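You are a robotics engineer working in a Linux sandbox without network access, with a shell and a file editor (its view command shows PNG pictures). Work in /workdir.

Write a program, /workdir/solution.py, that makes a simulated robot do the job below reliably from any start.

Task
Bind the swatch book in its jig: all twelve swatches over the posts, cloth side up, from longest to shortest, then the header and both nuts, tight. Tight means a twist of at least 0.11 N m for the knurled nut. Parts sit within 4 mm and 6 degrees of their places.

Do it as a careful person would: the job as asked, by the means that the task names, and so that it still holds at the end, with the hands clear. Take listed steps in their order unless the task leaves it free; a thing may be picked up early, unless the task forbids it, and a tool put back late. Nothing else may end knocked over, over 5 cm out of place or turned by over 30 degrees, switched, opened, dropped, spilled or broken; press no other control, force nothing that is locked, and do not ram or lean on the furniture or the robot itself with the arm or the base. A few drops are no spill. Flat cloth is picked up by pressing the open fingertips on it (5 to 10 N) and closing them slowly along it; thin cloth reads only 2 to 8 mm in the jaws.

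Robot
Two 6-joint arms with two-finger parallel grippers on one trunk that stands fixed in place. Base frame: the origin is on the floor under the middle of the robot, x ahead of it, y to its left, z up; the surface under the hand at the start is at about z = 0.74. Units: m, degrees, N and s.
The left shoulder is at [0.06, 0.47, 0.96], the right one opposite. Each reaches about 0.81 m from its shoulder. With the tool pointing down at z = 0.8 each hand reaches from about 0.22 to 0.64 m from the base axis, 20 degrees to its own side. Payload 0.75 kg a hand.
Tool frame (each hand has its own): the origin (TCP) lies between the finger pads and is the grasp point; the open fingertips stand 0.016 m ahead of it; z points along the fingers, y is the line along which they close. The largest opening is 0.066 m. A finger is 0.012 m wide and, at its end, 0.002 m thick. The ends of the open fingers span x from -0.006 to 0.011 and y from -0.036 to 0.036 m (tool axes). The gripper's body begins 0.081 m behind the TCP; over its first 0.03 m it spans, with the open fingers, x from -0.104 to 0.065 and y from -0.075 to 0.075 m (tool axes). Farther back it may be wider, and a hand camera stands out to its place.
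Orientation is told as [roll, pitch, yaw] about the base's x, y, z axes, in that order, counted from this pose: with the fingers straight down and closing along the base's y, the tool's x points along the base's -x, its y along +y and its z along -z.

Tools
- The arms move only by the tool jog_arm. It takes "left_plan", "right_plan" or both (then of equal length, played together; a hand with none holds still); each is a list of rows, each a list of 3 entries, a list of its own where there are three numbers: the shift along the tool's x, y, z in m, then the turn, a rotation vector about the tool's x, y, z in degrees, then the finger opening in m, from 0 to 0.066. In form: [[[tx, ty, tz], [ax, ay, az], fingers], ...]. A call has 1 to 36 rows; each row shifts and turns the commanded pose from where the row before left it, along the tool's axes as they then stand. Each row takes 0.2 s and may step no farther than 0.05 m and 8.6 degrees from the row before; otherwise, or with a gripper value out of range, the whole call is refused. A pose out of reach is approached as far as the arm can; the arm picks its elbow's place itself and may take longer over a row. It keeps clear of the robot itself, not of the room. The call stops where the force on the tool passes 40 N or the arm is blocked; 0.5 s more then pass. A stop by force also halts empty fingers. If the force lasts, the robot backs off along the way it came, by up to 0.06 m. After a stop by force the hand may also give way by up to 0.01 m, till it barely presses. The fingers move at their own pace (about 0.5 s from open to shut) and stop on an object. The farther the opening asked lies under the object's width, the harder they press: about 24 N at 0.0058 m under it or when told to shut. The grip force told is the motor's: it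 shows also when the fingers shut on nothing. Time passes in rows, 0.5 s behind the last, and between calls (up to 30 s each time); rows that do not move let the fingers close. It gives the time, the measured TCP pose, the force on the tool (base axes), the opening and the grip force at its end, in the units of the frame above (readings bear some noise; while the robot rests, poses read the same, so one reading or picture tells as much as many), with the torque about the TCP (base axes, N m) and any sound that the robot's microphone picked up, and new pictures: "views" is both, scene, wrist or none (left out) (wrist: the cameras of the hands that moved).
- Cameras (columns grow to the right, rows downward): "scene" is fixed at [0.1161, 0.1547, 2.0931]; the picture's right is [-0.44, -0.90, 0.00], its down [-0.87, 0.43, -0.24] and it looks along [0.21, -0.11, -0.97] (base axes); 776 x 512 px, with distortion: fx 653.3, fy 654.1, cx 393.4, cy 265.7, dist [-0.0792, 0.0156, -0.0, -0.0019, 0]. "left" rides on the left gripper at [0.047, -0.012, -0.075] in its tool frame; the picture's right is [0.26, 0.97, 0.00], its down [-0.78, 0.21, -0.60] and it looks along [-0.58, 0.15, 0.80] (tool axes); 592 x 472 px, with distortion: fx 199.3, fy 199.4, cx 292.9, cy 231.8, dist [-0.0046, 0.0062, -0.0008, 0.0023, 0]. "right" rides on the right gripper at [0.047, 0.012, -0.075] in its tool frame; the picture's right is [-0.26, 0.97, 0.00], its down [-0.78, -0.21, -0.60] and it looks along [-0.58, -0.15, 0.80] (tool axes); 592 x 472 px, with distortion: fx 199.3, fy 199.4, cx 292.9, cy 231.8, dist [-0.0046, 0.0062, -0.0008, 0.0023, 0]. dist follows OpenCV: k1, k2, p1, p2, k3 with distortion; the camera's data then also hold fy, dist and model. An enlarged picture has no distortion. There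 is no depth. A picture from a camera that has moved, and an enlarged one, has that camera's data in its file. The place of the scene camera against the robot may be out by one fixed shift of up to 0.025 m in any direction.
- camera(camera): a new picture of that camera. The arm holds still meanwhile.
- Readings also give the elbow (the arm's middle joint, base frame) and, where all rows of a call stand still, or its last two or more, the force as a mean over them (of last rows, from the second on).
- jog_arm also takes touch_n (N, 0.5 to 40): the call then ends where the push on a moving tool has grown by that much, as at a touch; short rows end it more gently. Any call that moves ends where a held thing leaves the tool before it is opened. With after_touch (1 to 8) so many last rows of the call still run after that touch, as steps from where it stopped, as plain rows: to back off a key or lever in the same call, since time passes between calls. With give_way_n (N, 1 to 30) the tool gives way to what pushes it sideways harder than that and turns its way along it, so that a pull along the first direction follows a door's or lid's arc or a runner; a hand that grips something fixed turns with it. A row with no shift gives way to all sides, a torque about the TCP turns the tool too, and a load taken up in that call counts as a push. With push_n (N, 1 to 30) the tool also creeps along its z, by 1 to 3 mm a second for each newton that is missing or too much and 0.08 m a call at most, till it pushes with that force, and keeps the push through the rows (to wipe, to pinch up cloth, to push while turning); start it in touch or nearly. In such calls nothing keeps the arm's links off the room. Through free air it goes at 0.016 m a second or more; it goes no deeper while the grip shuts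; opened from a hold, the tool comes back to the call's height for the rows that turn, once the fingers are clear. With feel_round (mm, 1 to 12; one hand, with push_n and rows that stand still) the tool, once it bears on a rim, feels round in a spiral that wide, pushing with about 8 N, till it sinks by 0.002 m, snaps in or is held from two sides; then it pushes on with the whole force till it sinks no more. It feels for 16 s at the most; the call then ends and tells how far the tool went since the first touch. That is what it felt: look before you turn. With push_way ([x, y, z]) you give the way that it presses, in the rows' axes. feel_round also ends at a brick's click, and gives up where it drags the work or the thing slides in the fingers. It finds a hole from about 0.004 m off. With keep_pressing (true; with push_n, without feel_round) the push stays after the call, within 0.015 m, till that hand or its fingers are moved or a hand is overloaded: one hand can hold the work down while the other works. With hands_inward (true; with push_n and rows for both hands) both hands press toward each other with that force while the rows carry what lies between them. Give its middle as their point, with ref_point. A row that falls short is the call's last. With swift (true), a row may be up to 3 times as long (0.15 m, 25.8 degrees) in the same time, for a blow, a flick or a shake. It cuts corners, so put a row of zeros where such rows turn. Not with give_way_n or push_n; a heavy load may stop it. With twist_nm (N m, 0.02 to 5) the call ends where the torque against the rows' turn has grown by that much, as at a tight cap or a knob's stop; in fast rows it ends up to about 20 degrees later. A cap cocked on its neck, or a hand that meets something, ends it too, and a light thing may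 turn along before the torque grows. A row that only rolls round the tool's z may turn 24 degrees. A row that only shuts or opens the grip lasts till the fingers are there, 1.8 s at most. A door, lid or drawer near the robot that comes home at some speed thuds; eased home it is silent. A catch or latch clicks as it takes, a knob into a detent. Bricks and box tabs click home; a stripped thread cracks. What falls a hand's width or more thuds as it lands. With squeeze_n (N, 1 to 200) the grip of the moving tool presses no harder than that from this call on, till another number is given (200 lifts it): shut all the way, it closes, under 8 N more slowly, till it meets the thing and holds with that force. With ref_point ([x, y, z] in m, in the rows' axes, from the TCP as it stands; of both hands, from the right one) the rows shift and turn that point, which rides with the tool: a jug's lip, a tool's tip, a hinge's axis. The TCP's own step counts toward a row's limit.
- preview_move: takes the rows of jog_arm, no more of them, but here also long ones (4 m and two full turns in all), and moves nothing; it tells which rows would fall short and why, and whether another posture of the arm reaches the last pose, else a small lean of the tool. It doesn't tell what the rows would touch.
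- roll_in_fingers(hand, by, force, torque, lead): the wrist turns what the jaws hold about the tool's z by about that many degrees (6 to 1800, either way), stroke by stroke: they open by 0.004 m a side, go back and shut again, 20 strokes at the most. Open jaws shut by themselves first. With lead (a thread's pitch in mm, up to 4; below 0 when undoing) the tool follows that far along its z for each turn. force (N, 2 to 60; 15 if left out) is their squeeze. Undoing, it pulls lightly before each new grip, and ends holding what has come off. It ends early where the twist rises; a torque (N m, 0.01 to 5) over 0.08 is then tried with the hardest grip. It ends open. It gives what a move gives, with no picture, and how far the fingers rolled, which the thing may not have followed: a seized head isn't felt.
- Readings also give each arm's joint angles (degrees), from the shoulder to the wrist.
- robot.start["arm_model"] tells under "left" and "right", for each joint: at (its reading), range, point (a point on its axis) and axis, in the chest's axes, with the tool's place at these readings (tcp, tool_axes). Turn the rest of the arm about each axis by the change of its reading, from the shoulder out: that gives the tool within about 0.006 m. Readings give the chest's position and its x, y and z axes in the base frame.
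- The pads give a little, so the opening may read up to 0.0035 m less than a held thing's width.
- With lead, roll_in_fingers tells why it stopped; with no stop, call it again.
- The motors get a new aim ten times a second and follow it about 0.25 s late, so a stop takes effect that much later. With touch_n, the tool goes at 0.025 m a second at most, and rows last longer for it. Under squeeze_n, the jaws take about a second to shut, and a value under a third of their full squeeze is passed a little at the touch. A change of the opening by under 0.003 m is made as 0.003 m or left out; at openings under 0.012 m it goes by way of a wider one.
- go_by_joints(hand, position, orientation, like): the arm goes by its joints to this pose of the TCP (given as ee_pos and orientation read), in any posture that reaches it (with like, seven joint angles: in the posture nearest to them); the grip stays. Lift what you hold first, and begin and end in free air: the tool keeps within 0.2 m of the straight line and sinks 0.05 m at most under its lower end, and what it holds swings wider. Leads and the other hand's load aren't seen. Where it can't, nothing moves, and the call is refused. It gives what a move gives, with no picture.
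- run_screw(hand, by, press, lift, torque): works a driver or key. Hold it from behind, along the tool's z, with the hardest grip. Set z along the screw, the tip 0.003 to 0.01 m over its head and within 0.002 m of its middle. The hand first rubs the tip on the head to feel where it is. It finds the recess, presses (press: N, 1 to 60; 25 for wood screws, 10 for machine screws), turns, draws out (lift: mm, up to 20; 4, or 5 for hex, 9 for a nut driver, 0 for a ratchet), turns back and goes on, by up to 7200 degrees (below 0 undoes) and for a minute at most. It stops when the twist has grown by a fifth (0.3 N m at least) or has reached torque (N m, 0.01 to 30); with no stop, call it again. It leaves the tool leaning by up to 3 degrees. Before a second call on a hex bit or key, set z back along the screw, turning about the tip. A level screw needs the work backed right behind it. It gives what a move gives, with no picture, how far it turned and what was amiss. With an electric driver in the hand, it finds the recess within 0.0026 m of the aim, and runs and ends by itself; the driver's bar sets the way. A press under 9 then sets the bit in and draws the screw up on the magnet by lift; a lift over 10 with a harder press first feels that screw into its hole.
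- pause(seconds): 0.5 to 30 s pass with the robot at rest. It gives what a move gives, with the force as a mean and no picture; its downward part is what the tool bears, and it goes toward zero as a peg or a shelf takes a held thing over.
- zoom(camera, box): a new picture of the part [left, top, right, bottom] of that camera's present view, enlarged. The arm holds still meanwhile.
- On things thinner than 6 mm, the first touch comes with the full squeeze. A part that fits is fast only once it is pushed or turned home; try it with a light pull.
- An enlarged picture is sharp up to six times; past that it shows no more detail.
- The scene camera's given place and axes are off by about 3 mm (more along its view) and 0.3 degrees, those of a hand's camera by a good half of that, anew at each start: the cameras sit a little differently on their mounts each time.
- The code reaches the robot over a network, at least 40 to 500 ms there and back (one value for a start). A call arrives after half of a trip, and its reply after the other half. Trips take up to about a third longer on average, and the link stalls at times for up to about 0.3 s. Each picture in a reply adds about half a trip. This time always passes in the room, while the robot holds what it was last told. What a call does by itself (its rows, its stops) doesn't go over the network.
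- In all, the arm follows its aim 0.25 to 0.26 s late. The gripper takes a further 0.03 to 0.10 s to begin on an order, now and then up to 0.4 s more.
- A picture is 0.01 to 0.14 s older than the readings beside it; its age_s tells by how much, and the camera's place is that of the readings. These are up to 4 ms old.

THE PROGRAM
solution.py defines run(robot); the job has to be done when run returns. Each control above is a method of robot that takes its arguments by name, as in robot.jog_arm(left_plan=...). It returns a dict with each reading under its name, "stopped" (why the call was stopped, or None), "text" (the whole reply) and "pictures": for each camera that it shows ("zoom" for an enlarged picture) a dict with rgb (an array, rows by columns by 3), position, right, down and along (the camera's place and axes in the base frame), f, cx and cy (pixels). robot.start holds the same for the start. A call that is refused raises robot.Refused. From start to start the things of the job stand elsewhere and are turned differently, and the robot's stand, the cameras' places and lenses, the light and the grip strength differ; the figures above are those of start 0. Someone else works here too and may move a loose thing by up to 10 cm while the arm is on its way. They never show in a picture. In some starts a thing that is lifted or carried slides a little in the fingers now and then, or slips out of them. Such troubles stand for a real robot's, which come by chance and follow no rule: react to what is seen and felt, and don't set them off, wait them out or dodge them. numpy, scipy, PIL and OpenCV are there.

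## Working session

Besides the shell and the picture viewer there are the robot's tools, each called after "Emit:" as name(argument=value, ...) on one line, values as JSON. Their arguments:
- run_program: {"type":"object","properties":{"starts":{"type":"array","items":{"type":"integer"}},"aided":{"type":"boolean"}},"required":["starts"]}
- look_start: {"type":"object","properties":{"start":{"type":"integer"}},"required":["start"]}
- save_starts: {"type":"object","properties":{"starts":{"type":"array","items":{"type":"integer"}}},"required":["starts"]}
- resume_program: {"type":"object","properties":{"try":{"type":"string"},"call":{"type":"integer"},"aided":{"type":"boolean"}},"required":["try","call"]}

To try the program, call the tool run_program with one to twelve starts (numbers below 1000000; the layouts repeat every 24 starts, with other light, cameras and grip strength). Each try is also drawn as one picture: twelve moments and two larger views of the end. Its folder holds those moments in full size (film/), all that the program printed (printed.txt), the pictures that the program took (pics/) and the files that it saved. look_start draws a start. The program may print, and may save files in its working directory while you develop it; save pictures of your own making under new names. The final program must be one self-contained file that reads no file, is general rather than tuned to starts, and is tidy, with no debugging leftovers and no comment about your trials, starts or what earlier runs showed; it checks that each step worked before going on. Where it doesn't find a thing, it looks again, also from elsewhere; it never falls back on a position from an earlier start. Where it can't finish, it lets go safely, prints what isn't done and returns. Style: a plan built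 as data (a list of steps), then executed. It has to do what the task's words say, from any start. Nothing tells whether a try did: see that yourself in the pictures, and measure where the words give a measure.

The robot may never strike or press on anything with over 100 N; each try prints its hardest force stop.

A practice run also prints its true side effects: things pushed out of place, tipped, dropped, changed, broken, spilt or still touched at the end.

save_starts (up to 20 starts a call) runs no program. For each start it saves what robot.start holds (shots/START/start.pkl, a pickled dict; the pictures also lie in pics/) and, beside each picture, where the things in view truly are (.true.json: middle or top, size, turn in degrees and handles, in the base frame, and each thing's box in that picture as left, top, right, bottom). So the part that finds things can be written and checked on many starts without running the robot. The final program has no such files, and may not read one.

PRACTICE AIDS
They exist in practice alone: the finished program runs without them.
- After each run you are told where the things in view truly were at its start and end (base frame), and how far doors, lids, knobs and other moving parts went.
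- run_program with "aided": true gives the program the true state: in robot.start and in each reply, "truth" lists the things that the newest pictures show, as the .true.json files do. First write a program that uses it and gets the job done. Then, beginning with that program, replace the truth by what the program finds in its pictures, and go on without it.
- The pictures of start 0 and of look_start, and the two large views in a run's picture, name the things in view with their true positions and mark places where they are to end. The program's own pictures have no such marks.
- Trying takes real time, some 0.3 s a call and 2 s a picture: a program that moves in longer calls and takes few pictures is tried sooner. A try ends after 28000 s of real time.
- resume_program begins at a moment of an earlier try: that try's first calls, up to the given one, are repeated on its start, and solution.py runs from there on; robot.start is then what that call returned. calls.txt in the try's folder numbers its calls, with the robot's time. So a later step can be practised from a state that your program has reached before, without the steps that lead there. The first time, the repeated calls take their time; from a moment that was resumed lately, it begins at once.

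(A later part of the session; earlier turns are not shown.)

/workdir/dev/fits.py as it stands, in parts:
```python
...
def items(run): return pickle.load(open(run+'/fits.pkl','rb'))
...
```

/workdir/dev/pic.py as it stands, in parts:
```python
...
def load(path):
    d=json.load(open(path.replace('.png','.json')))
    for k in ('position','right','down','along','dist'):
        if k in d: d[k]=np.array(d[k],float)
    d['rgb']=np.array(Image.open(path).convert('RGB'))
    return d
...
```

Emit:
run_program(starts=[72,73,74,76,79,80,81,82], aided=true)

```text
start 72: the program ran to its end; ended at 1342 s after 811 calls; force stops 0; side effects: none; picture: runs/028_start72/film.png
truly, at the start (base frame, m): black swatch middle [0.356, -0.136, 0.756], turned -88.0 degrees; brown swatch middle [0.369, 0.341, 0.756], turned -85.0 degrees; red swatch middle [0.359, -0.224, 0.756], turned -88.0 degrees; orange swatch middle [0.376, 0.253, 0.756], turned -85.0 degrees; yellow swatch middle [0.361, -0.312, 0.756], turned -88.0 degrees; green swatch middle [0.384, 0.166, 0.756], turned -85.0 degrees; teal swatch middle [0.534, -0.218, 0.756], turned -88.0 degrees; blue swatch middle [0.551, 0.269, 0.756], turned -85.0 degrees; purple swatch middle [0.531, -0.131, 0.756], turned -88.0 degrees; pink swatch middle [0.536, -0.306, 0.756], turned -88.0 degrees; beige swatch middle [0.543, 0.357, 0.756], turned -85.0 degrees; white swatch middle [0.558, 0.181, 0.756], turned -85.0 degrees; book header middle [0.63, -0.1, 0.745], turned -56.0 degrees; knurled nut middle [0.633, 0.242, 0.748], turned -74.0 degrees; knurled nut middle [0.617, 0.023, 0.748], turned 77.0 degrees; ribbed board middle [0.446, -0.221, 0.747], turned -88.0 degrees
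truly, at the end (base frame, m): black swatch middle [0.454, 0.022, 0.757], turned -92.0 degrees; brown swatch middle [0.459, 0.022, 0.762], turned -92.0 degrees; red swatch middle [0.464, 0.021, 0.767], turned -92.0 degrees; orange swatch middle [0.469, 0.021, 0.772], turned -91.0 degrees; yellow swatch middle [0.474, 0.02, 0.777], turned -91.0 degrees; green swatch middle [0.48, 0.02, 0.782], turned -91.0 degrees; teal swatch middle [0.484, 0.021, 0.787], turned -92.0 degrees; blue swatch middle [0.489, 0.02, 0.792], turned -92.0 degrees; purple swatch middle [0.494, 0.021, 0.797], turned -92.0 degrees; pink swatch middle [0.499, 0.021, 0.802], turned -92.0 degrees; beige swatch middle [0.504, 0.021, 0.807], turned -93.0 degrees; white swatch middle [0.509, 0.021, 0.812], turned -92.0 degrees; book header middle [0.519, 0.02, 0.819], turned -92.0 degrees; knurled nut middle [0.528, 0.039, 0.832], turned -73.0 degrees; knurled nut middle [0.528, -0.001, 0.832], turned 81.0 degrees
The book is bound.
calls 811 time 1338.3

start 73: the program ran to its end; ended at 751 s after 523 calls; force stops 0; side effects: none; picture: runs/028_start73/film.png
truly, at the start (base frame, m): black swatch middle [0.346, -0.02, 0.756], turned -90.0 degrees; brown swatch middle [0.363, 0.43, 0.756], turned -101.0 degrees; red swatch middle [0.347, -0.108, 0.756], turned -90.0 degrees; orange swatch middle [0.346, 0.343, 0.756], turned -101.0 degrees; yellow swatch middle [0.348, -0.196, 0.756], turned -90.0 degrees; green swatch middle [0.329, 0.257, 0.756], turned -101.0 degrees; teal swatch middle [0.522, -0.107, 0.756], turned -90.0 degrees; blue swatch middle [0.518, 0.31, 0.756], turned -101.0 degrees; purple swatch middle [0.521, -0.019, 0.756], turned -90.0 degrees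; pink swatch middle [0.523, -0.195, 0.756], turned -90.0 degrees; beige swatch middle [0.535, 0.396, 0.756], turned -101.0 degrees; white swatch middle [0.501, 0.224, 0.756], turned -101.0 degrees; book header middle [0.242, 0.123, 0.745], turned -149.0 degrees; knurled nut middle [0.298, 0.056, 0.748], turned 30.0 degrees; knurled nut middle [0.623, 0.374, 0.748], turned -79.0 degrees; ribbed board middle [0.435, -0.107, 0.747], turned -90.0 degrees
truly, at the end (base frame, m): black swatch middle [0.405, 0.119, 0.757], turned -90.0 degrees; brown swatch middle [0.41, 0.12, 0.762], turned -90.0 degrees; red swatch middle [0.415, 0.119, 0.767], turned -90.0 degrees; orange swatch middle [0.419, 0.12, 0.772], turned -90.0 degrees; yellow swatch middle [0.424, 0.12, 0.777], turned -90.0 degrees; green swatch middle [0.429, 0.118, 0.782], turned -89.0 degrees; teal swatch middle [0.435, 0.119, 0.787], turned -89.0 degrees; blue swatch middle [0.44, 0.119, 0.792], turned -89.0 degrees; purple swatch middle [0.444, 0.12, 0.797], turned -90.0 degrees; pink swatch middle [0.449, 0.12, 0.802], turned -90.0 degrees; beige swatch middle [0.454, 0.12, 0.807], turned -90.0 degrees; white swatch middle [0.46, 0.119, 0.812], turned -90.0 degrees; book header middle [0.23, 0.15, 0.745], turned -141.0 degrees; knurled nut middle [0.298, 0.056, 0.748], turned 30.0 degrees; knurled nut middle [0.623, 0.374, 0.748], turned -79.0 degrees; swatch book back middle [0.403, 0.119, 0.791], turned -90.0 degrees
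Trouble with the step 'put the header over the posts': the header is not where it was
Trouble with the step 'put the header over the posts': a pose is out of reach
Trouble with the step 'put the header over the posts': a pose is out of reach
Trouble with the step 'put the header over the posts': a pose is out of reach
Trouble with the step 'put the header over the posts': a pose is out of reach
Not done: put the header over the posts; screw the left nut down; tighten the left nut; screw the right nut down; tighten the right nut; retighten the left nut; check the book
calls 523 time 751.3

start 74: the program ran to its end; ended at 1422 s after 806 calls; force stops 0; side effects: wbook back was pushed out of place; picture: runs/028_start74/film.png
truly, at the start (base frame, m): black swatch middle [0.35, -0.115, 0.756], turned -92.0 degrees; brown swatch middle [0.363, 0.346, 0.756], turned -84.0 degrees; red swatch middle [0.347, -0.203, 0.756], turned -92.0 degrees; orange swatch middle [0.373, 0.258, 0.756], turned -84.0 degrees; yellow swatch middle [0.343, -0.291, 0.756], turned -92.0 degrees; green swatch middle [0.382, 0.171, 0.756], turned -84.0 degrees; teal swatch middle [0.522, -0.21, 0.756], turned -92.0 degrees; blue swatch middle [0.546, 0.278, 0.756], turned -84.0 degrees; purple swatch middle [0.525, -0.122, 0.756], turned -92.0 degrees; pink swatch middle [0.518, -0.298, 0.756], turned -92.0 degrees; beige swatch middle [0.537, 0.366, 0.756], turned -84.0 degrees; white swatch middle [0.556, 0.191, 0.756], turned -84.0 degrees; book header middle [0.314, 0.065, 0.745], turned -88.0 degrees; knurled nut middle [0.639, -0.029, 0.748], turned 80.0 degrees; knurled nut middle [0.645, 0.076, 0.748], turned 55.0 degrees; swatch book back middle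 [0.452, 0.02, 0.791], turned -90.0 degrees
truly, at the end (base frame, m): black swatch middle [0.38, -0.073, 0.763], turned 145.0 degrees; brown swatch middle [0.378, -0.077, 0.768], turned 145.0 degrees; red swatch middle [0.375, -0.082, 0.773], turned 145.0 degrees; orange swatch middle [0.372, -0.086, 0.778], turned 144.0 degrees; yellow swatch middle [0.368, -0.089, 0.783], turned 145.0 degrees; green swatch middle [0.365, -0.093, 0.787], turned 145.0 degrees; teal swatch middle [0.362, -0.098, 0.792], turned 145.0 degrees; blue swatch middle [0.36, -0.102, 0.797], turned 145.0 degrees; purple swatch middle [0.357, -0.106, 0.802], turned 145.0 degrees; pink swatch middle [0.354, -0.109, 0.807], turned 145.0 degrees; beige swatch middle [0.352, -0.114, 0.812], turned 145.0 degrees; white swatch middle [0.348, -0.118, 0.817], turned 146.0 degrees; book header middle [0.342, -0.126, 0.825], turned 147.0 degrees; knurled nut middle [0.283, -0.1, 0.748], turned 114.0 degrees; knurled nut middle [0.354, -0.145, 0.837], turned -55.0 degrees; swatch book back middle [0.381, -0.071, 0.796], turned 145.0 degrees
Trouble with the step 'put swatch 5 over the posts': swatch 5 is not to be seen in the fingers
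Trouble with the step 'tighten the left nut': the left nut is not on its post
Trouble with the step 'tighten the left nut': the left nut did not go onto its post
Trouble with the step 'tighten the left nut': the header is not to be seen
Trouble with the step 'tighten the left nut': the header is not to be seen
Trouble with the step 'tighten the left nut': the header is not to be seen
Not done: tighten the left nut; screw the right nut down; tighten the right nut; retighten the left nut; check the book
calls 806 time 1421.7

start 76: the program ran to its end; ended at 1293 s after 820 calls; force stops 0; side effects: none; picture: runs/028_start76/film.png
truly, at the start (base frame, m): black swatch middle [0.334, -0.014, 0.756], turned -83.0 degrees; brown swatch middle [0.333, 0.451, 0.756], turned -87.0 degrees; red swatch middle [0.346, -0.101, 0.756], turned -83.0 degrees; orange swatch middle [0.337, 0.363, 0.756], turned -87.0 degrees; yellow swatch middle [0.357, -0.188, 0.756], turned -83.0 degrees; green swatch middle [0.342, 0.275, 0.756], turned -87.0 degrees; teal swatch middle [0.519, -0.078, 0.756], turned -83.0 degrees; blue swatch middle [0.512, 0.372, 0.756], turned -87.0 degrees; purple swatch middle [0.508, 0.009, 0.756], turned -83.0 degrees; pink swatch middle [0.531, -0.166, 0.756], turned -83.0 degrees; beige swatch middle [0.508, 0.46, 0.756], turned -87.0 degrees; white swatch middle [0.517, 0.284, 0.756], turned -87.0 degrees; book header middle [0.241, 0.098, 0.745], turned -47.0 degrees; knurled nut middle [0.607, -0.039, 0.748], turned -112.0 degrees; knurled nut middle [0.56, 0.098, 0.748], turned -177.0 degrees; ribbed board middle [0.432, -0.09, 0.747], turned -83.0 degrees
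truly, at the end (base frame, m): black swatch middle [0.405, 0.121, 0.757], turned -90.0 degrees; brown swatch middle [0.409, 0.122, 0.762], turned -90.0 degrees; red swatch middle [0.414, 0.121, 0.767], turned -90.0 degrees; orange swatch middle [0.419, 0.122, 0.772], turned -90.0 degrees; yellow swatch middle [0.425, 0.121, 0.777], turned -90.0 degrees; green swatch middle [0.429, 0.122, 0.782], turned -90.0 degrees; teal swatch middle [0.435, 0.121, 0.787], turned -90.0 degrees; blue swatch middle [0.439, 0.121, 0.792], turned -90.0 degrees; purple swatch middle [0.445, 0.121, 0.797], turned -90.0 degrees; pink swatch middle [0.449, 0.121, 0.802], turned -89.0 degrees; beige swatch middle [0.454, 0.121, 0.807], turned -89.0 degrees; white swatch middle [0.459, 0.121, 0.812], turned -91.0 degrees; book header middle [0.469, 0.121, 0.819], turned -91.0 degrees; knurled nut middle [0.479, 0.101, 0.833], turned -98.0 degrees; knurled nut middle [0.479, 0.141, 0.832], turned 166.0 degrees; swatch book back middle [0.403, 0.121, 0.791], turned -90.0 degrees
Trouble with the step 'put the header over the posts': the header is not to be seen on the stack
Trouble with the step 'screw the right nut down': the right nut is not on its post
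Trouble with the step 'screw the right nut down': the right nut is not on its post
Trouble with the step 'screw the right nut down': the right nut is not on its post
Trouble with the step 'screw the right nut down': the right nut is not on its post
Trouble with the step 'screw the right nut down': the right nut is not on its post
Not done: screw the right nut down; tighten the right nut; retighten the left nut; check the book
calls 820 time 1292.5

start 79: the program ran to its end; ended at 1486 s after 855 calls; force stops 0; side effects: none; picture: runs/028_start79/film.png
truly, at the start (base frame, m): black swatch middle [0.373, -0.095, 0.756], turned -102.0 degrees; brown swatch middle [0.342, 0.332, 0.756], turned -84.0 degrees; red swatch middle [0.355, -0.181, 0.756], turned -102.0 degrees; orange swatch middle [0.351, 0.244, 0.756], turned -84.0 degrees; yellow swatch middle [0.336, -0.267, 0.756], turned -102.0 degrees; green swatch middle [0.36, 0.157, 0.756], turned -84.0 degrees; teal swatch middle [0.526, -0.218, 0.756], turned -102.0 degrees; blue swatch middle [0.525, 0.262, 0.756], turned -84.0 degrees; purple swatch middle [0.544, -0.132, 0.756], turned -102.0 degrees; pink swatch middle [0.507, -0.304, 0.756], turned -102.0 degrees; beige swatch middle [0.516, 0.35, 0.756], turned -84.0 degrees; white swatch middle [0.534, 0.175, 0.756], turned -84.0 degrees; book header middle [0.294, 0.011, 0.745], turned 99.0 degrees; knurled nut middle [0.669, 0.357, 0.748], turned 85.0 degrees; knurled nut middle [0.662, -0.212, 0.748], turned -111.0 degrees; ribbed board middle [0.44, -0.199, 0.747], turned -102.0 degrees
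truly, at the end (base frame, m): black swatch middle [0.455, 0.02, 0.757], turned -91.0 degrees; brown swatch middle [0.46, 0.021, 0.762], turned -91.0 degrees; red swatch middle [0.464, 0.02, 0.767], turned -91.0 degrees; orange swatch middle [0.47, 0.021, 0.772], turned -91.0 degrees; yellow swatch middle [0.474, 0.02, 0.777], turned -91.0 degrees; green swatch middle [0.48, 0.019, 0.782], turned -91.0 degrees; teal swatch middle [0.485, 0.019, 0.787], turned -91.0 degrees; blue swatch middle [0.49, 0.019, 0.792], turned -91.0 degrees; purple swatch middle [0.494, 0.019, 0.797], turned -90.0 degrees; pink swatch middle [0.5, 0.02, 0.802], turned -91.0 degrees; beige swatch middle [0.505, 0.02, 0.807], turned -91.0 degrees; white swatch middle [0.51, 0.02, 0.812], turned -90.0 degrees; book header middle [0.519, 0.02, 0.819], turned -92.0 degrees; knurled nut middle [0.529, 0.039, 0.832], turned 90.0 degrees; knurled nut middle [0.528, -0.001, 0.832], turned -75.0 degrees
Trouble with the step 'put swatch 12 over the posts': stopped in row 1 (left hand): the held thing left the tool; the commanded pose is now the measured one
Trouble with the step 'tighten the right nut': the right nut does not feel tight
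The book is bound.
calls 855 time 1481.1

start 80: the program ran to its end; ended at 1157 s after 777 calls; force stops 0; side effects: none; picture: runs/028_start80/film.png
truly, at the start (base frame, m): black swatch middle [0.384, -0.176, 0.756], turned -107.0 degrees; brown swatch middle [0.396, 0.296, 0.756], turned -86.0 degrees; red swatch middle [0.359, -0.26, 0.756], turned -107.0 degrees; orange swatch middle [0.402, 0.208, 0.756], turned -86.0 degrees; yellow swatch middle [0.333, -0.344, 0.756], turned -107.0 degrees; green swatch middle [0.407, 0.12, 0.756], turned -86.0 degrees; teal swatch middle [0.526, -0.311, 0.756], turned -107.0 degrees; blue swatch middle [0.577, 0.219, 0.756], turned -86.0 degrees; purple swatch middle [0.552, -0.226, 0.756], turned -107.0 degrees; pink swatch middle [0.501, -0.395, 0.756], turned -107.0 degrees; beige swatch middle [0.571, 0.306, 0.756], turned -86.0 degrees; white swatch middle [0.582, 0.131, 0.756], turned -86.0 degrees; book header middle [0.292, 0.177, 0.745], turned 91.0 degrees; knurled nut middle [0.665, 0.152, 0.748], turned -171.0 degrees; knurled nut middle [0.494, 0.047, 0.748], turned -39.0 degrees; ribbed board middle [0.442, -0.285, 0.747], turned -107.0 degrees
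truly, at the end (base frame, m): black swatch middle [0.454, -0.03, 0.757], turned -91.0 degrees; brown swatch middle [0.458, -0.029, 0.762], turned -91.0 degrees; red swatch middle [0.463, -0.03, 0.767], turned -91.0 degrees; orange swatch middle [0.468, -0.031, 0.772], turned -91.0 degrees; yellow swatch middle [0.473, -0.031, 0.777], turned -90.0 degrees; green swatch middle [0.478, -0.029, 0.782], turned -91.0 degrees; teal swatch middle [0.484, -0.029, 0.787], turned -91.0 degrees; blue swatch middle [0.489, -0.031, 0.792], turned -91.0 degrees; purple swatch middle [0.493, -0.031, 0.797], turned -91.0 degrees; pink swatch middle [0.498, -0.03, 0.802], turned -91.0 degrees; beige swatch middle [0.503, -0.03, 0.807], turned -91.0 degrees; white swatch middle [0.508, -0.031, 0.812], turned -90.0 degrees; book header middle [0.518, -0.03, 0.819], turned -91.0 degrees; knurled nut middle [0.528, -0.011, 0.832], turned -176.0 degrees; knurled nut middle [0.491, 0.044, 0.748], turned -69.0 degrees
Trouble with the step 'put swatch 8 over the posts': swatch 8 sits too far askew in the fingers
Trouble with the step 'screw the right nut down': the right nut is not to be seen in the fingers
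Trouble with the step 'screw the right nut down': the right nut is not where it was
Trouble with the step 'screw the right nut down': the right nut is not where it was
Trouble with the step 'screw the right nut down': the right nut is not where it was
Trouble with the step 'screw the right nut down': the right nut is not where it was
Not done: screw the right nut down; tighten the right nut; retighten the left nut; check the book
calls 777 time 1157.1

start 81: the program ran to its end; ended at 1330 s after 905 calls; force stops 0; side effects: none; picture: runs/028_start81/film.png
truly, at the start (base frame, m): black swatch middle [0.471, -0.07, 0.756], turned -78.0 degrees; brown swatch middle [0.419, 0.395, 0.756], turned -85.0 degrees; red swatch middle [0.489, -0.157, 0.756], turned -78.0 degrees; orange swatch middle [0.427, 0.308, 0.756], turned -85.0 degrees; yellow swatch middle [0.507, -0.243, 0.756], turned -78.0 degrees; green swatch middle [0.434, 0.22, 0.756], turned -85.0 degrees; teal swatch middle [0.661, -0.122, 0.756], turned -78.0 degrees; blue swatch middle [0.601, 0.322, 0.756], turned -85.0 degrees; purple swatch middle [0.643, -0.035, 0.756], turned -78.0 degrees; pink swatch middle [0.678, -0.208, 0.756], turned -78.0 degrees; beige swatch middle [0.594, 0.41, 0.756], turned -85.0 degrees; white swatch middle [0.609, 0.235, 0.756], turned -85.0 degrees; book header middle [0.343, 0.13, 0.745], turned 117.0 degrees; knurled nut middle [0.685, 0.161, 0.748], turned 55.0 degrees; knurled nut middle [0.638, 0.074, 0.748], turned -107.0 degrees; ribbed board middle [0.575, -0.139, 0.747], turned -78.0 degrees
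truly, at the end (base frame, m): black swatch middle [0.503, 0.072, 0.757], turned -91.0 degrees; brown swatch middle [0.509, 0.072, 0.762], turned -92.0 degrees; red swatch middle [0.514, 0.072, 0.767], turned -92.0 degrees; orange swatch middle [0.519, 0.071, 0.772], turned -91.0 degrees; yellow swatch middle [0.524, 0.071, 0.777], turned -91.0 degrees; green swatch middle [0.529, 0.07, 0.782], turned -91.0 degrees; teal swatch middle [0.533, 0.07, 0.787], turned -91.0 degrees; blue swatch middle [0.539, 0.071, 0.792], turned -92.0 degrees; purple swatch middle [0.543, 0.071, 0.797], turned -91.0 degrees; pink swatch middle [0.549, 0.071, 0.802], turned -91.0 degrees; beige swatch middle [0.553, 0.071, 0.807], turned -91.0 degrees; white swatch middle [0.559, 0.07, 0.812], turned -90.0 degrees; book header middle [0.568, 0.071, 0.819], turned -92.0 degrees; knurled nut middle [0.577, 0.09, 0.832], turned 64.0 degrees; knurled nut middle [0.577, 0.05, 0.832], turned -24.0 degrees
The book is bound.
calls 905 time 1328.6

start 82: the program ran to its end; ended at 1235 s after 695 calls; force stops 0; side effects: none; picture: runs/028_start82/film.png
truly, at the start (base frame, m): black swatch middle [0.407, -0.072, 0.756], turned -80.0 degrees; brown swatch middle [0.402, 0.383, 0.756], turned -76.0 degrees; red swatch middle [0.422, -0.158, 0.756], turned -80.0 degrees; orange swatch middle [0.422, 0.297, 0.756], turned -76.0 degrees; yellow swatch middle [0.437, -0.245, 0.756], turned -80.0 degrees; green swatch middle [0.443, 0.212, 0.756], turned -76.0 degrees; teal swatch middle [0.595, -0.129, 0.756], turned -80.0 degrees; blue swatch middle [0.592, 0.338, 0.756], turned -76.0 degrees; purple swatch middle [0.58, -0.042, 0.756], turned -80.0 degrees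; pink swatch middle [0.61, -0.215, 0.756], turned -80.0 degrees; beige swatch middle [0.572, 0.424, 0.756], turned -76.0 degrees; white swatch middle [0.613, 0.253, 0.756], turned -76.0 degrees; book header middle [0.36, 0.113, 0.745], turned -110.0 degrees; knurled nut middle [0.625, 0.085, 0.748], turned 139.0 degrees; knurled nut middle [0.724, -0.189, 0.748], turned -106.0 degrees; ribbed board middle [0.507, 0.318, 0.747], turned -76.0 degrees
truly, at the end (base frame, m): black swatch middle [0.505, 0.071, 0.757], turned -90.0 degrees; brown swatch middle [0.509, 0.072, 0.762], turned -90.0 degrees; red swatch middle [0.514, 0.071, 0.767], turned -90.0 degrees; orange swatch middle [0.519, 0.071, 0.772], turned -90.0 degrees; yellow swatch middle [0.524, 0.071, 0.777], turned -90.0 degrees; green swatch middle [0.529, 0.071, 0.782], turned -90.0 degrees; teal swatch middle [0.534, 0.07, 0.787], turned -90.0 degrees; blue swatch middle [0.539, 0.071, 0.792], turned -90.0 degrees; purple swatch middle [0.544, 0.071, 0.796], turned -90.0 degrees; pink swatch middle [0.549, 0.07, 0.801], turned -90.0 degrees; beige swatch middle [0.554, 0.071, 0.806], turned -90.0 degrees; white swatch middle [0.559, 0.071, 0.811], turned -90.0 degrees; book header middle [0.569, 0.072, 0.819], turned -90.0 degrees; knurled nut middle [0.625, 0.085, 0.748], turned 139.0 degrees; knurled nut middle [0.724, -0.189, 0.748], turned -106.0 degrees
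Trouble with the step 'clear the ground round the jig': the left nut is not where it was
Trouble with the step 'clear the ground round the jig': the left nut is not where it was
Trouble with the step 'clear the ground round the jig': the left nut is not where it was
Trouble with the step 'clear the ground round the jig': the left nut is not where it was
Trouble with the step 'clear the ground round the jig': the left nut is not where it was
Trouble with the step 'put swatch 1 over the posts': stopped in row 14 (left hand): the held thing left the tool; the commanded pose is now the measured one
Trouble with the step 'put swatch 10 over the posts': swatch 10 is not to be seen in the fingers
Trouble with the step 'put the header over the posts': the header is not where it was
Trouble with the step 'screw the left nut down': no hand can bring the left nut to the posts
Trouble with the step 'screw the left nut down': no hand can bring the left nut to the posts
Trouble with the step 'screw the left nut down': no hand can bring the left nut to the posts
Trouble with the step 'screw the left nut down': no hand can bring the left nut to the posts
Trouble with the step 'screw the left nut down': no hand can bring the left nut to the posts
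Not done: screw the left nut down; tighten the left nut; screw the right nut down; tighten the right nut; retighten the left nut; check the book
calls 695 time 1206.5
```

```bash
cd /workdir; grep -n "!!!!" -B14 -A14 runs/028_start73/notes.txt | cut -c1-190 | head -90
```

```text
463-461 t667   inspect [-0.  -0.   0.1] [-0.1 -0.   0. ] [1.   0.97 0.58 1.  ] [0.67 0.91 1.   1.  ] at [468.  125.4 821.9] yaw 0.1 tilt [-0.2 -0. ]
464-461 t667   DEPTH swatch 12 left 0 17.0 17.2 [-0.4  1.5]
465-462 t668    lowered [-0.2  1.3 -1.5]
466-463 t668   inspect [-0.1  0.   0.1] [-0.  -0.3 -0. ] [1.   0.97 0.58 1.  ] [0.79 0.88 1.   1.  ] at [468.8 123.9 819.6] yaw -0.0 tilt [-0.6  0.3]
467-463 t668   DEPTH swatch 12 left 0 18.0 19.4 [0.4 0. ]
468-466 t671   stack swatch 12 [ 0.9  0.5 -1.2] [-0.6  0.3 -0.3] [1. 1. 1. 1.] [0.83 0.89 1.   1.  ]
469-466 t671 ==== STEP put the header over the posts 0
470-466 t671 == LEG the header left cost 0.0 lean 0 [236.7 118.4 750. ] yaw -59.2 tilt [ 0.1 -0.1] 
471-468 t676   refit the header [0.9 6.2 1.7] [0.1 0.  1.8] [1. 1.] [0.   0.08]
472-468 t676   refit the header [2.8 6.4 0.6] [0.4 4.1 3.4] [1. 1.] [0.   0.12]
473-468 t676   refit the header [-2.7  6.1  7.4] [0.3 1.  0.5] [1. 1.] [0.   0.09]
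474-468 t676   refit the header [ 4.   5.2 -4.7] [0.7 3.1 2.1] [1. 1.] [0.   0.06]
475-468 t676   refit the header [-2.1  9.6 19.7] [3.8 6.5 5.2] [1.   0.89] [0.12 0.14]
476-468 t676   refit the header [ 11.5   4.5 -13.7] [0.4 3.  2.5] [1. 1.] [0.   0.03]
477:468 t676 !!!! Trouble('the header is not where it was')
478-478 t682   moved the header [226.2 147.  750. ] yaw -50.5 tilt [ 0.1 -0.1]
479-478 t682   moved the right nut [507.3 355.9 770. ] yaw -0.0 tilt [ 0. -0.]
480-478 t682 ==== STEP put the header over the posts 1
481-478 t682 == LEG the header left cost 0.0 lean 0 [226.2 147.  750. ] yaw -50.5 tilt [ 0.1 -0.1] 
482:479 t692 !!!! Stopped('a pose is out of reach')
483-491 t699 ==== STEP put the header over the posts 2
484-491 t699 == LEG the header left cost 0.0 lean 0 [226.2 147.  750. ] yaw -50.5 tilt [ 0.1 -0. ] 
485:492 t709 !!!! Stopped('a pose is out of reach')
486-504 t717 ==== STEP put the header over the posts 3
487-504 t717 == LEG the header left cost 0.0 lean 0 [226.2 147.  750. ] yaw -50.5 tilt [ 0.1 -0.1] 
488:505 t727 !!!! Stopped('a pose is out of reach')
489-517 t734 ==== STEP put the header over the posts 4
490-517 t734 == LEG the header left cost 0.0 lean 0 [226.1 147.  750. ] yaw -50.6 tilt [ 0.1 -0. ] 
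491:518 t744 !!!! Stopped('a pose is out of reach')
492-518 t744 ==== STEP take the hands clear 0
```

View /workdir/runs/028_start73/film.png

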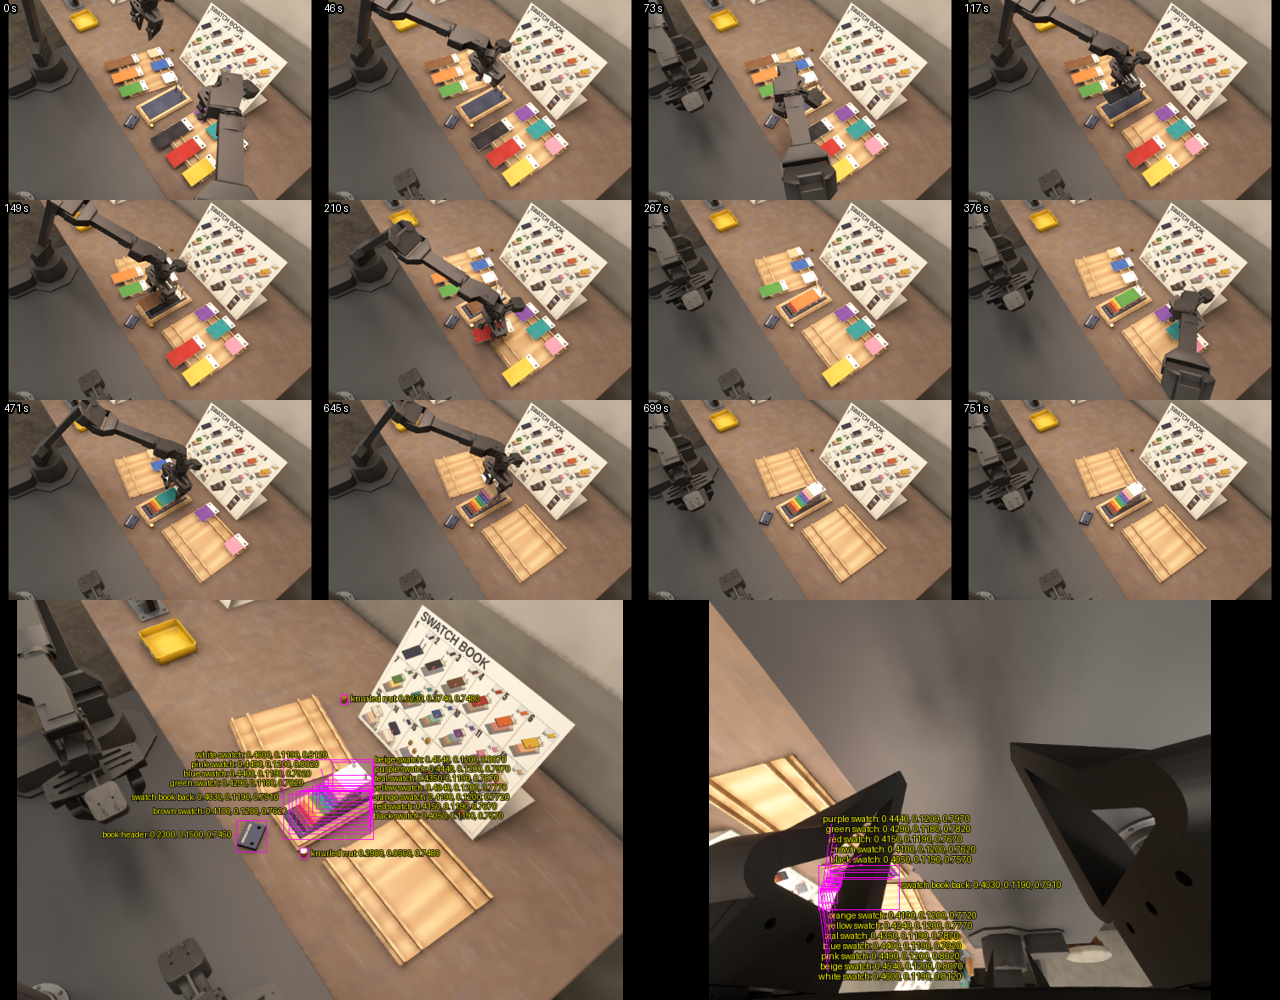

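```bash
cd /workdir; cat > /tmp/l.py <<'EOF'
import pickle,sys
L=pickle.load(open(sys.argv[1]+'/log.pkl','rb'))
for n,name,k,r in L:
    if int(sys.argv[2])<=n<=int(sys.argv[3]):
        t=r.get('text','')
        print(n,name,{a:(len(b) if 'plan' in a else b) for a,b in k.items()}, r.get('time'), r.get('stopped'))
        if name not in('zoom','camera'):
            h='left' if 'left_plan' in k or k.get('hand')=='left' else 'right'
            print('    ',r[h+'_ee_pos'],r[h+'_orientation'],r[h+'_joint angles'],r[h+'_gripper_width'],r[h+'_force'])
            print('    ',[l[:260] for l in t.split('\n') if not any(l.startswith(p) for p in ('left_','right_','time','chest'))])
EOF
python3 /tmp/l.py runs/028_start73 467 483
```

```text
467 jog_arm {'left_plan': 14} 676.1 None
     [0.2429, 0.1171, 0.7854] [-1.3, -2.2, -59.1] [62.0, 25.9, 0.0, 111.0, 1.8, 40.9, 1.5] 0.0659 [0.8, -2.9, 3.0]
     ["left joints allow a turn about the tool's z of: [170.0, -170.0]"]
468 zoom {'camera': 'left', 'box': [207, 89, 392, 237]} None None
469 jog_arm {'left_plan': 1} 677.5 None
     [0.2427, 0.1174, 0.7844] [-1.3, -2.2, -59.0] [62.0, 26.0, 0.0, 111.1, 1.8, 40.7, 1.6] 0.0659 [0.6, -1.4, 2.8]
     ["left joints allow a turn about the tool's z of: [170.0, -170.0]"]
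470 jog_arm {'left_plan': 3} 678.8 None
     [0.2438, 0.1162, 0.811] [-1.2, -2.2, -59.0] [62.0, 22.7, 0.0, 110.0, 1.6, 45.2, 1.8] 0.0659 [-0.1, 1.1, -5.3]
     ["left joints allow a turn about the tool's z of: [170.0, -170.0]"]
471 jog_arm {'left_plan': 12} 682.0 None
     [0.0242, 0.2111, 0.9303] [-1.6, -1.8, -90.8] [96.7, -13.7, 0.0, 130.6, 1.7, 61.2, 5.1] 0.0659 [-0.4, -7.6, -1.4]
     ["left joints allow a turn about the tool's z of: [180.0, -170.0]"]
472 camera {'camera': 'scene'} None None
473 zoom {'camera': 'scene', 'box': [318, 249, 716, 512]} None None
474 zoom {'camera': 'scene', 'box': [155, 187, 616, 490]} None None
475 zoom {'camera': 'scene', 'box': [120, 90, 458, 313]} None None
476 zoom {'camera': 'scene', 'box': [358, 236, 776, 512]} None None
477 zoom {'camera': 'scene', 'box': [331, 127, 713, 379]} None None
478 zoom {'camera': 'scene', 'box': [273, 45, 558, 233]} None None
479 jog_arm {'left_plan': 13} 691.7 None
     [0.2305, 0.1421, 0.8037] [-1.6, -2.0, -50.7] [61.9, 19.7, 0.0, 117.3, 1.8, 40.8, 9.8] 0.0659 [1.3, -0.9, 2.3]
     ["left hand out of reach, approached as far as the arm can: row 13 (row 13: the arm would meet the robot's body; short by 0.024 m and 0.0 degrees)", "left joints allow a turn about the tool's z of: [0.0, -100.0]"]
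480 jog_arm {'left_plan': 1} 692.6 None
     [0.2304, 0.1423, 0.8035] [-1.6, -2.0, -50.7] [61.9, 19.7, 0.0, 117.3, 1.8, 40.8, 9.8] 0.0659 [-0.4, -1.4, 2.9]
     ["left joints allow a turn about the tool's z of: [0.0, -100.0]"]
481 jog_arm {'left_plan': 3} 693.9 None
     [0.2282, 0.1459, 0.8274] [-1.5, -1.1, -50.7] [61.9, 16.2, 0.0, 116.8, 1.7, 45.8, 9.9] 0.0659 [0.8, 0.7, -6.9]
     ["left joints allow a turn about the tool's z of: [180.0, -160.0]"]
482 jog_arm {'left_plan': 5} 695.6 None
     [0.2247, 0.1514, 0.8842] [-1.4, -0.1, -50.8] [61.9, 9.0, 0.0, 114.0, 1.6, 56.8, 10.2] 0.0659 [-0.6, 0.6, -6.4]
     ["left joints allow a turn about the tool's z of: [180.0, -160.0]"]
483 go_by_joints {'hand': 'left', 'position': [0.22588836222529424, 0.14824555738870765, 0.8898775662152265], 'orientation': [-1.9094155125115801, -1.3090661966304564, -50.74292938645152], 'like': [61.92556791182275, 8.992224079312802, 0.0, 113.93975448107392, 1.614796902277831, 56.75960208149565, 10.195548664534607]} 696.5 None
     [0.2245, 0.1501, 0.885] [-1.8, -0.3, -51.0] [61.8, 9.0, 0.0, 113.8, 2.0, 56.7, 9.7] 0.0659 [0.9, -3.7, 1.4]
     []
```

```bash
cd /workdir; grep -n "!!!!" -B22 -A6 runs/028_start74/notes.txt | cut -c1-190 | head -120
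```

```text
163-173 t296 ==== STEP put swatch 5 over the posts 0
164-173 t296 == LEG swatch 5 right cost 3.2 lean 35 [ 396.6 -296.   759. ] yaw -2.2 tilt [-0. -0.] 
165-176 t308   refit swatch 5 [1.2 0.3 1.7] [ 0.3 -0.6  0.1] [1.   1.   0.53 0.  ] [1. 1. 1. 0.]
166-177 t310   down [-0.4  0.2 -0.4] [ 0.  -0.1 -0.1] [0.1 0.2 0.6]
167-178 t310   refit swatch 5 [-0.3  0.2 -0.4] [ 0.2 -1.  -0.1] [1.   1.   0.55 0.  ] [1.   1.   0.97 0.  ]
168-179 t312   down [-4.5  4.7 -0.1] [-0.4 -0.4  0.3] [3.8 4.5 2.7]
169-180 t313   grip 57.0 22.6 [4.1 5.6 2.1]
170-182 t315   inspect [ 0.2  0.1 -0.7] [-0.4 -1.2  0. ] [1.   1.   0.35 0.  ] [1.   1.   0.86 0.  ] at [ 397.9 -289.4  790.6] yaw -2.2 tilt [-1.4 -0.3]
171-185 t321   inspect [ 0.2 -0.   0.1] [-0.   0.3  0. ] [1.   1.   0.28 0.  ] [1. 1. 1. 0.] at [489.4  19.7 824.4] yaw 0.5 tilt [ 0.1 -0.2]
172-185 t321    post score 1.79 fall 150
173-185 t321    post score 1.55 fall 140
174-185 t321   posts [-0.4  0.8  0.2]
175-186 t324    settle 0 [-0.3 -0.3  3.2] 0.1
176-187 t325    settle 1 [0.9 0.7 1.6] 0.0
177-188 t327    lowered [-0.9 -0.2 -0.7]
178-189 t327   inspect [ 4.3 -0.   0. ] [-0.1 -0.8 -0. ] [1.   1.   0.42 0.  ] [0.46 0.43 1.   0.  ] at [528.8  18.  830.3] yaw 0.1 tilt [-0.4 -0. ]
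179-189 t327   inspect [-1.  -0.   0.8] [ 1.2 -4.7  3. ] [1.   1.   0.43 0.  ] [0.54 0.46 0.38 0.  ] at [523.5  18.  831.1] yaw 3.2 tilt [-4.3 -1.5]
180-189 t327   inspect [ 5.2  0.  -0.3] [0.4 5.7 1.7] [1.  1.  0.4 0. ] [0.29 0.83 0.   0.  ] at [529.7  18.1 829.9] yaw 1.8 tilt [ 6.  -0.5]
181-189 t327   inspect [-2.1  1.  21.9] [ -0.6 -17.   -1.3] [1.   1.   0.37 0.  ] [0.33 0.43 0.18 0.  ] at [522.5  18.9 852.2] yaw -1.2 tilt [-16.4   0.6]
182-189 t327   inspect [ -1.8   3.5 -13.3] [ 1.  12.8  1. ] [1.   1.   0.37 0.  ] [0.04 0.   0.14 0.  ] at [522.5  21.5 817. ] yaw 1.0 tilt [13.1 -1. ]
183-189 t327   inspect [-4.4  1.4 23.7] [  0.5 -26.4  -1.4] [1.   0.77 0.47 0.  ] [0.42 0.07 0.21 0.  ] at [520.2  19.4 854.1] yaw -1.1 tilt [-25.1  -0.3]
184-189 t327   inspect [  0.6  -2.2 -15. ] [ 2.9 25.9 -0.3] [1.   1.   0.43 0.42] [0.   0.06 0.42 0.25] at [525.   15.8 815.3] yaw -0.8 tilt [25.3 -3. ]
185:189 t327 !!!! Trouble('swatch 5 is not to be seen in the fingers')
186-191 t332   inspect [ 0.  -0.1  0.1] [-0.1 -0.3 -0.1] [1.   1.   0.37 0.  ] [1.   1.   0.82 0.  ] at [ 398.7 -294.4  783.9] yaw -2.4 tilt [-0.7 -0.1]
187-192 t334    settle 0 [-0.8  0.2 -0.1] 0.1
188-196 t338   refit swatch 5 [-0.9  1.8 -0.1] [ 0.1 -1.   0.1] [1.  1.  0.5 0. ] [1. 1. 1. 0.]
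189-206 t346 ==== STEP put swatch 5 over the posts 1
190-206 t346 == LEG swatch 5 right cost 3.2 lean 35 [ 395.3 -293.3  760.2] yaw -2.1 tilt [-0.  0.] 
191-208 t361   refit swatch 5 [ 1.6 -0.4  0.5] [ 0.2 -1.  -0. ] [1.   1.   0.53 0.  ] [1. 1. 1. 0.]
--
578-603 t1054   TURN 28 of 28 0.22 free roll -0.068 [-2.3  0.6 -1.4] 16.1
579-604 t1055   FELT False 0.079
580-606 t1057   header [ 0.5 -0.5  0.1] [ 0.2  0.  -0.1] [0.21 0.67] [0.6 1. ]
581-606 t1057   NUT [ 1.2 -0.5 -0.1] to go -0.4 [1. 1.] [0.92 1.  ] ([0.528, 0.041, 0.832], 68.0, 0)
582-606 t1057    settle 0 [-0.5  2.2  0.9] 0.0
583-607 t1058    settle 1 [0.8 0.8 0.2] 0.0
584-609 t1063   TURN 27 of 28 0.22 free roll 0.010 [-1.6 -1.6  0.5] 16.1
585-610 t1064   FELT False 0.000
586-612 t1066   header [ 0.1 -1.4  0.2] [ 0.3  0.  -0.5] [0.12 0.62] [1. 1.]
587-612 t1066   NUT [ 1.3 -0.4 -0.1] to go -0.5 [1. 1.] [0.96 1.  ] ([0.528, 0.04, 0.832], 67.0, 0)
588-612 t1066    settle 0 [-1.8  0.9 -0.9] 0.0
589-613 t1068    settle 1 [-0.5 -0.2 -0.5] 0.0
590-615 t1073   TURN 27 of 28 0.12100000000000001 free roll -0.040 [-1.2 -0.7 -0.6] 16.1
591-616 t1074   FELT False 0.049
592-618 t1076   header [ 0.2 -2.   0. ] [ 0.2  0.  -0.7] [0.21 0.65] [0.8 1. ]
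593-618 t1076   NUT [ 1.2 -0.5 -0.1] to go -0.6 [1. 1.] [0.88 1.  ] ([0.528, 0.039, 0.832], 66.0, 0)
594-618 t1076    settle 0 [-0.5  1.8 -0.8] 0.1
595-619 t1078    settle 1 [-0.1 -1.   0.2] 0.0
596-621 t1082   TURN 28 of 28 0.12100000000000001 free roll -0.020 [-0.8  0.2  0.2] 16.1
597-622 t1083   FELT False 0.029
598-624 t1085   header [-0.8  0.9  2.1] [-0.6  1.  -1.5] [0.17 0.7 ] [0.   0.89]
599-624 t1085   NUT [ 2.9 -3.3 -1.7] to go -0.7 [1. 1.] [0.96 1.  ] ([0.529, 0.039, 0.832], 66.0, 0)
600:624 t1085 !!!! Trouble('the left nut is not on its post')
601-634 t1094 ==== STEP tighten the left nut 1
602-634 t1094 == LEG the left nut right cost 10.2 lean 51 [637.2 -31.  756. ] yaw 0.0 tilt [-0.  0.] STOP [ 288. -100.  756.] yaw -60.0 tilt [0. 0.]
603-636 t1108   refit the left nut [-0.3  0.8 -0.9] [ 0.3 -0.1  0. ] [1. 1.] [1. 1.]
604-637 t1110   down [-0.6 -0.7 -1.2] [ 0.1  0.1 -0.3] [ 0.  -0.9  1.3]
605-638 t1110   refit the left nut [-0.4 -0.   0.2] [ 0.2 -0.2 -0. ] [1. 1.] [0.92 1.  ]
606-639 t1112   down [-0.4  0.4 -0.1] [ 0.2 -0.  -0.3] [-0.1  0.4  0.4]
--
661-699 t1233   inspect [0.1 0.  0. ] [-0.2  0.6  0. ] [0.79 0.5 ] [0.95 0.71] at [529.7  33.6 856.4] yaw 1.5 tilt [-0.1 -0.1]
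662-699 t1233   SUNK 2.0 [-3.6  3.6 -6. ] hand [-4.   3.4 -5.3]
663-701 t1239   inspect [0.  0.  0.1] [-0.1  1.  -0. ] [0.83 0.5 ] [0.95 0.79] at [529.8  33.7 856.5] yaw 1.7 tilt [ 0.4 -0.2]
664-701 t1239   SUNK 3.0 [-3.6  3.5 -6.1] hand [-4.3  3.5 -5.2]
665-704 t1243   header [ 1.6 -2.1  0.4] [ 0.1 -0.2 -0.1] [1. 1.] [0.42 0.86]
666-704 t1243   inspect [-0.3 -0.1  0. ] [-0.2  0.1 -0. ] [0.75 0.5 ] [0.94 1.  ] at [526.3  37.2 857.4] yaw 2.2 tilt [0.2 0.2]
667-704 t1243   tip [1.4 0.2 0.1] [0.5 1.  1. ] [0.6  0.65 0.62]
668-704 t1243    settle 0 [0.1 0.9 4.9] 0.0
669-705 t1245    settle 1 [ 1.4 -0.3  4.3] 0.0
670-706 t1246    settle 2 [ 1.4 -0.3  4.2] 0.0
671-707 t1248    settle 3 [ 1.5 -0.4  4.3] 0.0
672-709 t1249   inspect [0.4 0.1 0.2] [ 0.3  1.4 -0. ] [0.83 0.5 ] [1. 1.] at [530.2  36.  856.8] yaw 2.1 tilt [ 1.1 -0. ]
673-709 t1249   SUNK 0 [-3.9  0.6 -6.5] hand [-3.9  1.  -5.9]
674-711 t1256   inspect [-2.3  0.   3.5] [-0.7  0.2 -0. ] [0.83 0.54] [1. 1.] at [527.6  35.8 856.7] yaw 2.0 tilt [0.1 0.1]
675-711 t1256   SUNK 1.3 [-1.5  0.9 -6.4] hand [-4.2  0.8 -2.8]
676-713 t1263   inspect [ 6.  -0.9  3.3] [0.7 7.9 0. ] [1.  0.5] [0.42 0.5 ] at [535.1  36.1 852.8] yaw 2.1 tilt [ 7.5 -0.6]
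677-713 t1263   inspect [-0.1 -3.3  1.2] [ -1.  -13.4  -0.1] [0.75 0.46] [0.33 0.08] at [529.1  33.5 850.7] yaw 2.0 tilt [-13.7   0.3]
678-713 t1263   inspect [2.2 0.4 4.8] [-2.4 12.7  0.2] [0.92 0.57] [0.5  0.81] at [531.2  37.3 854.4] yaw 2.6 tilt [12.1  2.7]
679-713 t1263   SUNK 2.0 [-1.8  0.1 -4.4] hand [-5.8 -0.5  4.6]
680-715 t1270   inspect [-5.8  2.   5.8] [-3.7  1.3 -0. ] [0.67 0.54] [0.5 0.8] at [526.   38.2 856.4] yaw 2.7 tilt [3.8 1.8]
681-715 t1270   inspect [-6.1  1.7  6.5] [-0.9 -4.4 -0.4] [0.71 0.54] [0.94 0.8 ] at [525.7  37.9 857.1] yaw 2.0 tilt [-1.8 -1.3]
682-715 t1270   SUNK 3.0 [-0.2 -1.6 -6.8] hand [-10.3  -2.    8.1]
683:715 t1270 !!!! Trouble('the left nut did not go onto its post')
684-728 t1286   moved the right nut [ 369.7 -180.8  770. ] yaw -0.0 tilt [ 0. -0.]
685-728 t1286 ==== STEP tighten the left nut 2
686-728 t1286 == LEG the left nut left cost 0.1 lean 30 [283.3 -99.  755.7] yaw 0.0 tilt [ 0. -0.] 
687-730 t1298   refit the left nut [0.1 0.1 0.1] [-0.4 -0.4  0. ] [1. 1.] [1. 1.]
688-731 t1301   down [-2.  -0.7 -0.8] [ 0.1 -0.1 -0.1] [-0.2 -1.5  1.7]
689-732 t1301   refit the left nut [-0.1  0.2 -0. ] [-0.2 -0.4  0. ] [1. 1.] [1. 1.]
690-733 t1302   down [ 0.3 -0.4 -0.6] [-0.1  0.1  0.1] [-0.5  0.4  0.4]
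691-734 t1304   grip 16.1 17.6 [-0.6  0.3 -0.9]
692-736 t1305   inspect [-0.6  0.3 -0.3] [ 0.2 -0.2 -0. ] [0.83 0.5 ] [0.95 1.  ] at [283.  -98.2 785.5] yaw -68.6 tilt [-0.6  0.2]
693-739 t1311   header [2.4 2.7 0.4] [ 0.   0.  -0.1] [1.   0.95] [0.   0.32]
694:739 t1311 !!!! Trouble('the header is not to be seen')
695-744 t1324    settle 0 [-0.2 -1.   1. ] 0.0
696-757 t1336 ==== STEP tighten the left nut 3
697-757 t1336 == LEG the left nut left cost 0.1 lean 30 [ 284.1 -100.1  755.8] yaw 0.0 tilt [-0. -0.] 
698-759 t1348   refit the left nut [ 0.1  0.4 -0.1] [-0.4 -0.4  0. ] [1. 1.] [1. 1.]
699-760 t1350   down [ 0.2 -0.6  0. ] [ 0.  -0.1  0.1] [-0.7 -0.1 -0.2]
700-761 t1350   refit the left nut [ 0.  -0.1  0.3] [-0.2 -0.4  0. ] [1. 1.] [0.96 1.  ]
701-762 t1352   down [-0.8 -0.2  0.6] [ 0.3 -0.2  0.1] [ 0.2 -1.  -0.2]
702-763 t1353   grip 16.1 18.7 [ 1.8 -1.1 -0.1]
703-765 t1355   inspect [-0.4  0.2 -0. ] [ 0.9 -0.3 -0. ] [0.83 0.54] [1. 1.] at [285.5 -98.5 784.6] yaw -68.0 tilt [-1.  -0.3]
704-768 t1360   header [3.  2.9 0.6] [ 0.   0.  -0.1] [1.   0.92] [0.   0.33]
705:768 t1360 !!!! Trouble('the header is not to be seen')
706-770 t1365   inspect [-0.2 -0.   0.1] [-0.1 -0.2 -0. ] [0.83 0.54] [1. 1.] at [ 279.5 -101.1  775.3] yaw -0.5 tilt [0.1 0.6]
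707-771 t1367    settle 0 [-1.4 -0.2  0.9] 0.1
708-775 t1371   refit the left nut [-1.8 -1.4  0.2] [ 0.1 -0.7  0. ] [1. 1.] [1. 1.]
709-785 t1378 ==== STEP tighten the left nut 4
710-785 t1378 == LEG the left nut left cost 0.1 lean 30 [ 282.4 -101.6  756.2] yaw 0.0 tilt [ 0. -0.] 
711-787 t1391   refit the left nut [ 0.1  0.4 -0.5] [-0.4 -0.4  0. ] [1. 1.] [1. 1.]
712-788 t1393   down [-0.2 -1.1 -0.2] [ 0.2 -0.   0.3] [-1.  -0.4  0.2]
713-789 t1393   refit the left nut [ 0.1 -0.4  0.2] [-0.3 -0.4  0. ] [1. 1.] [1. 1.]
714-790 t1395   down [-1.3 -0.8 -0.6] [ 0.2 -0.1  0.3] [-0.4 -1.1  1.2]
715-791 t1396   grip 15.7 17.6 [ 0.6 -1.1  1. ]
716-793 t1398   inspect [-0.5  0.3 -0.1] [ 0.3 -0.4 -0. ] [0.79 0.61] [1. 1.] at [ 283.  -101.2  784.4] yaw -68.6 tilt [-0.7 -0.1]
717-796 t1404   header [ 5.1  2.3 -0.5] [ 0.  -0.  -0.1] [1.   0.94] [0.   0.35]
718:796 t1404 !!!! Trouble('the header is not to be seen')
719-796 t1404 ==== STEP take the hands clear 0
720-798 t1408   inspect [-0.1 -0.   0. ] [-0.1 -0.1 -0. ] [0.79 0.61] [1. 1.] at [ 279.6 -102.2  775.4] yaw -0.7 tilt [0.3 0. ]
```

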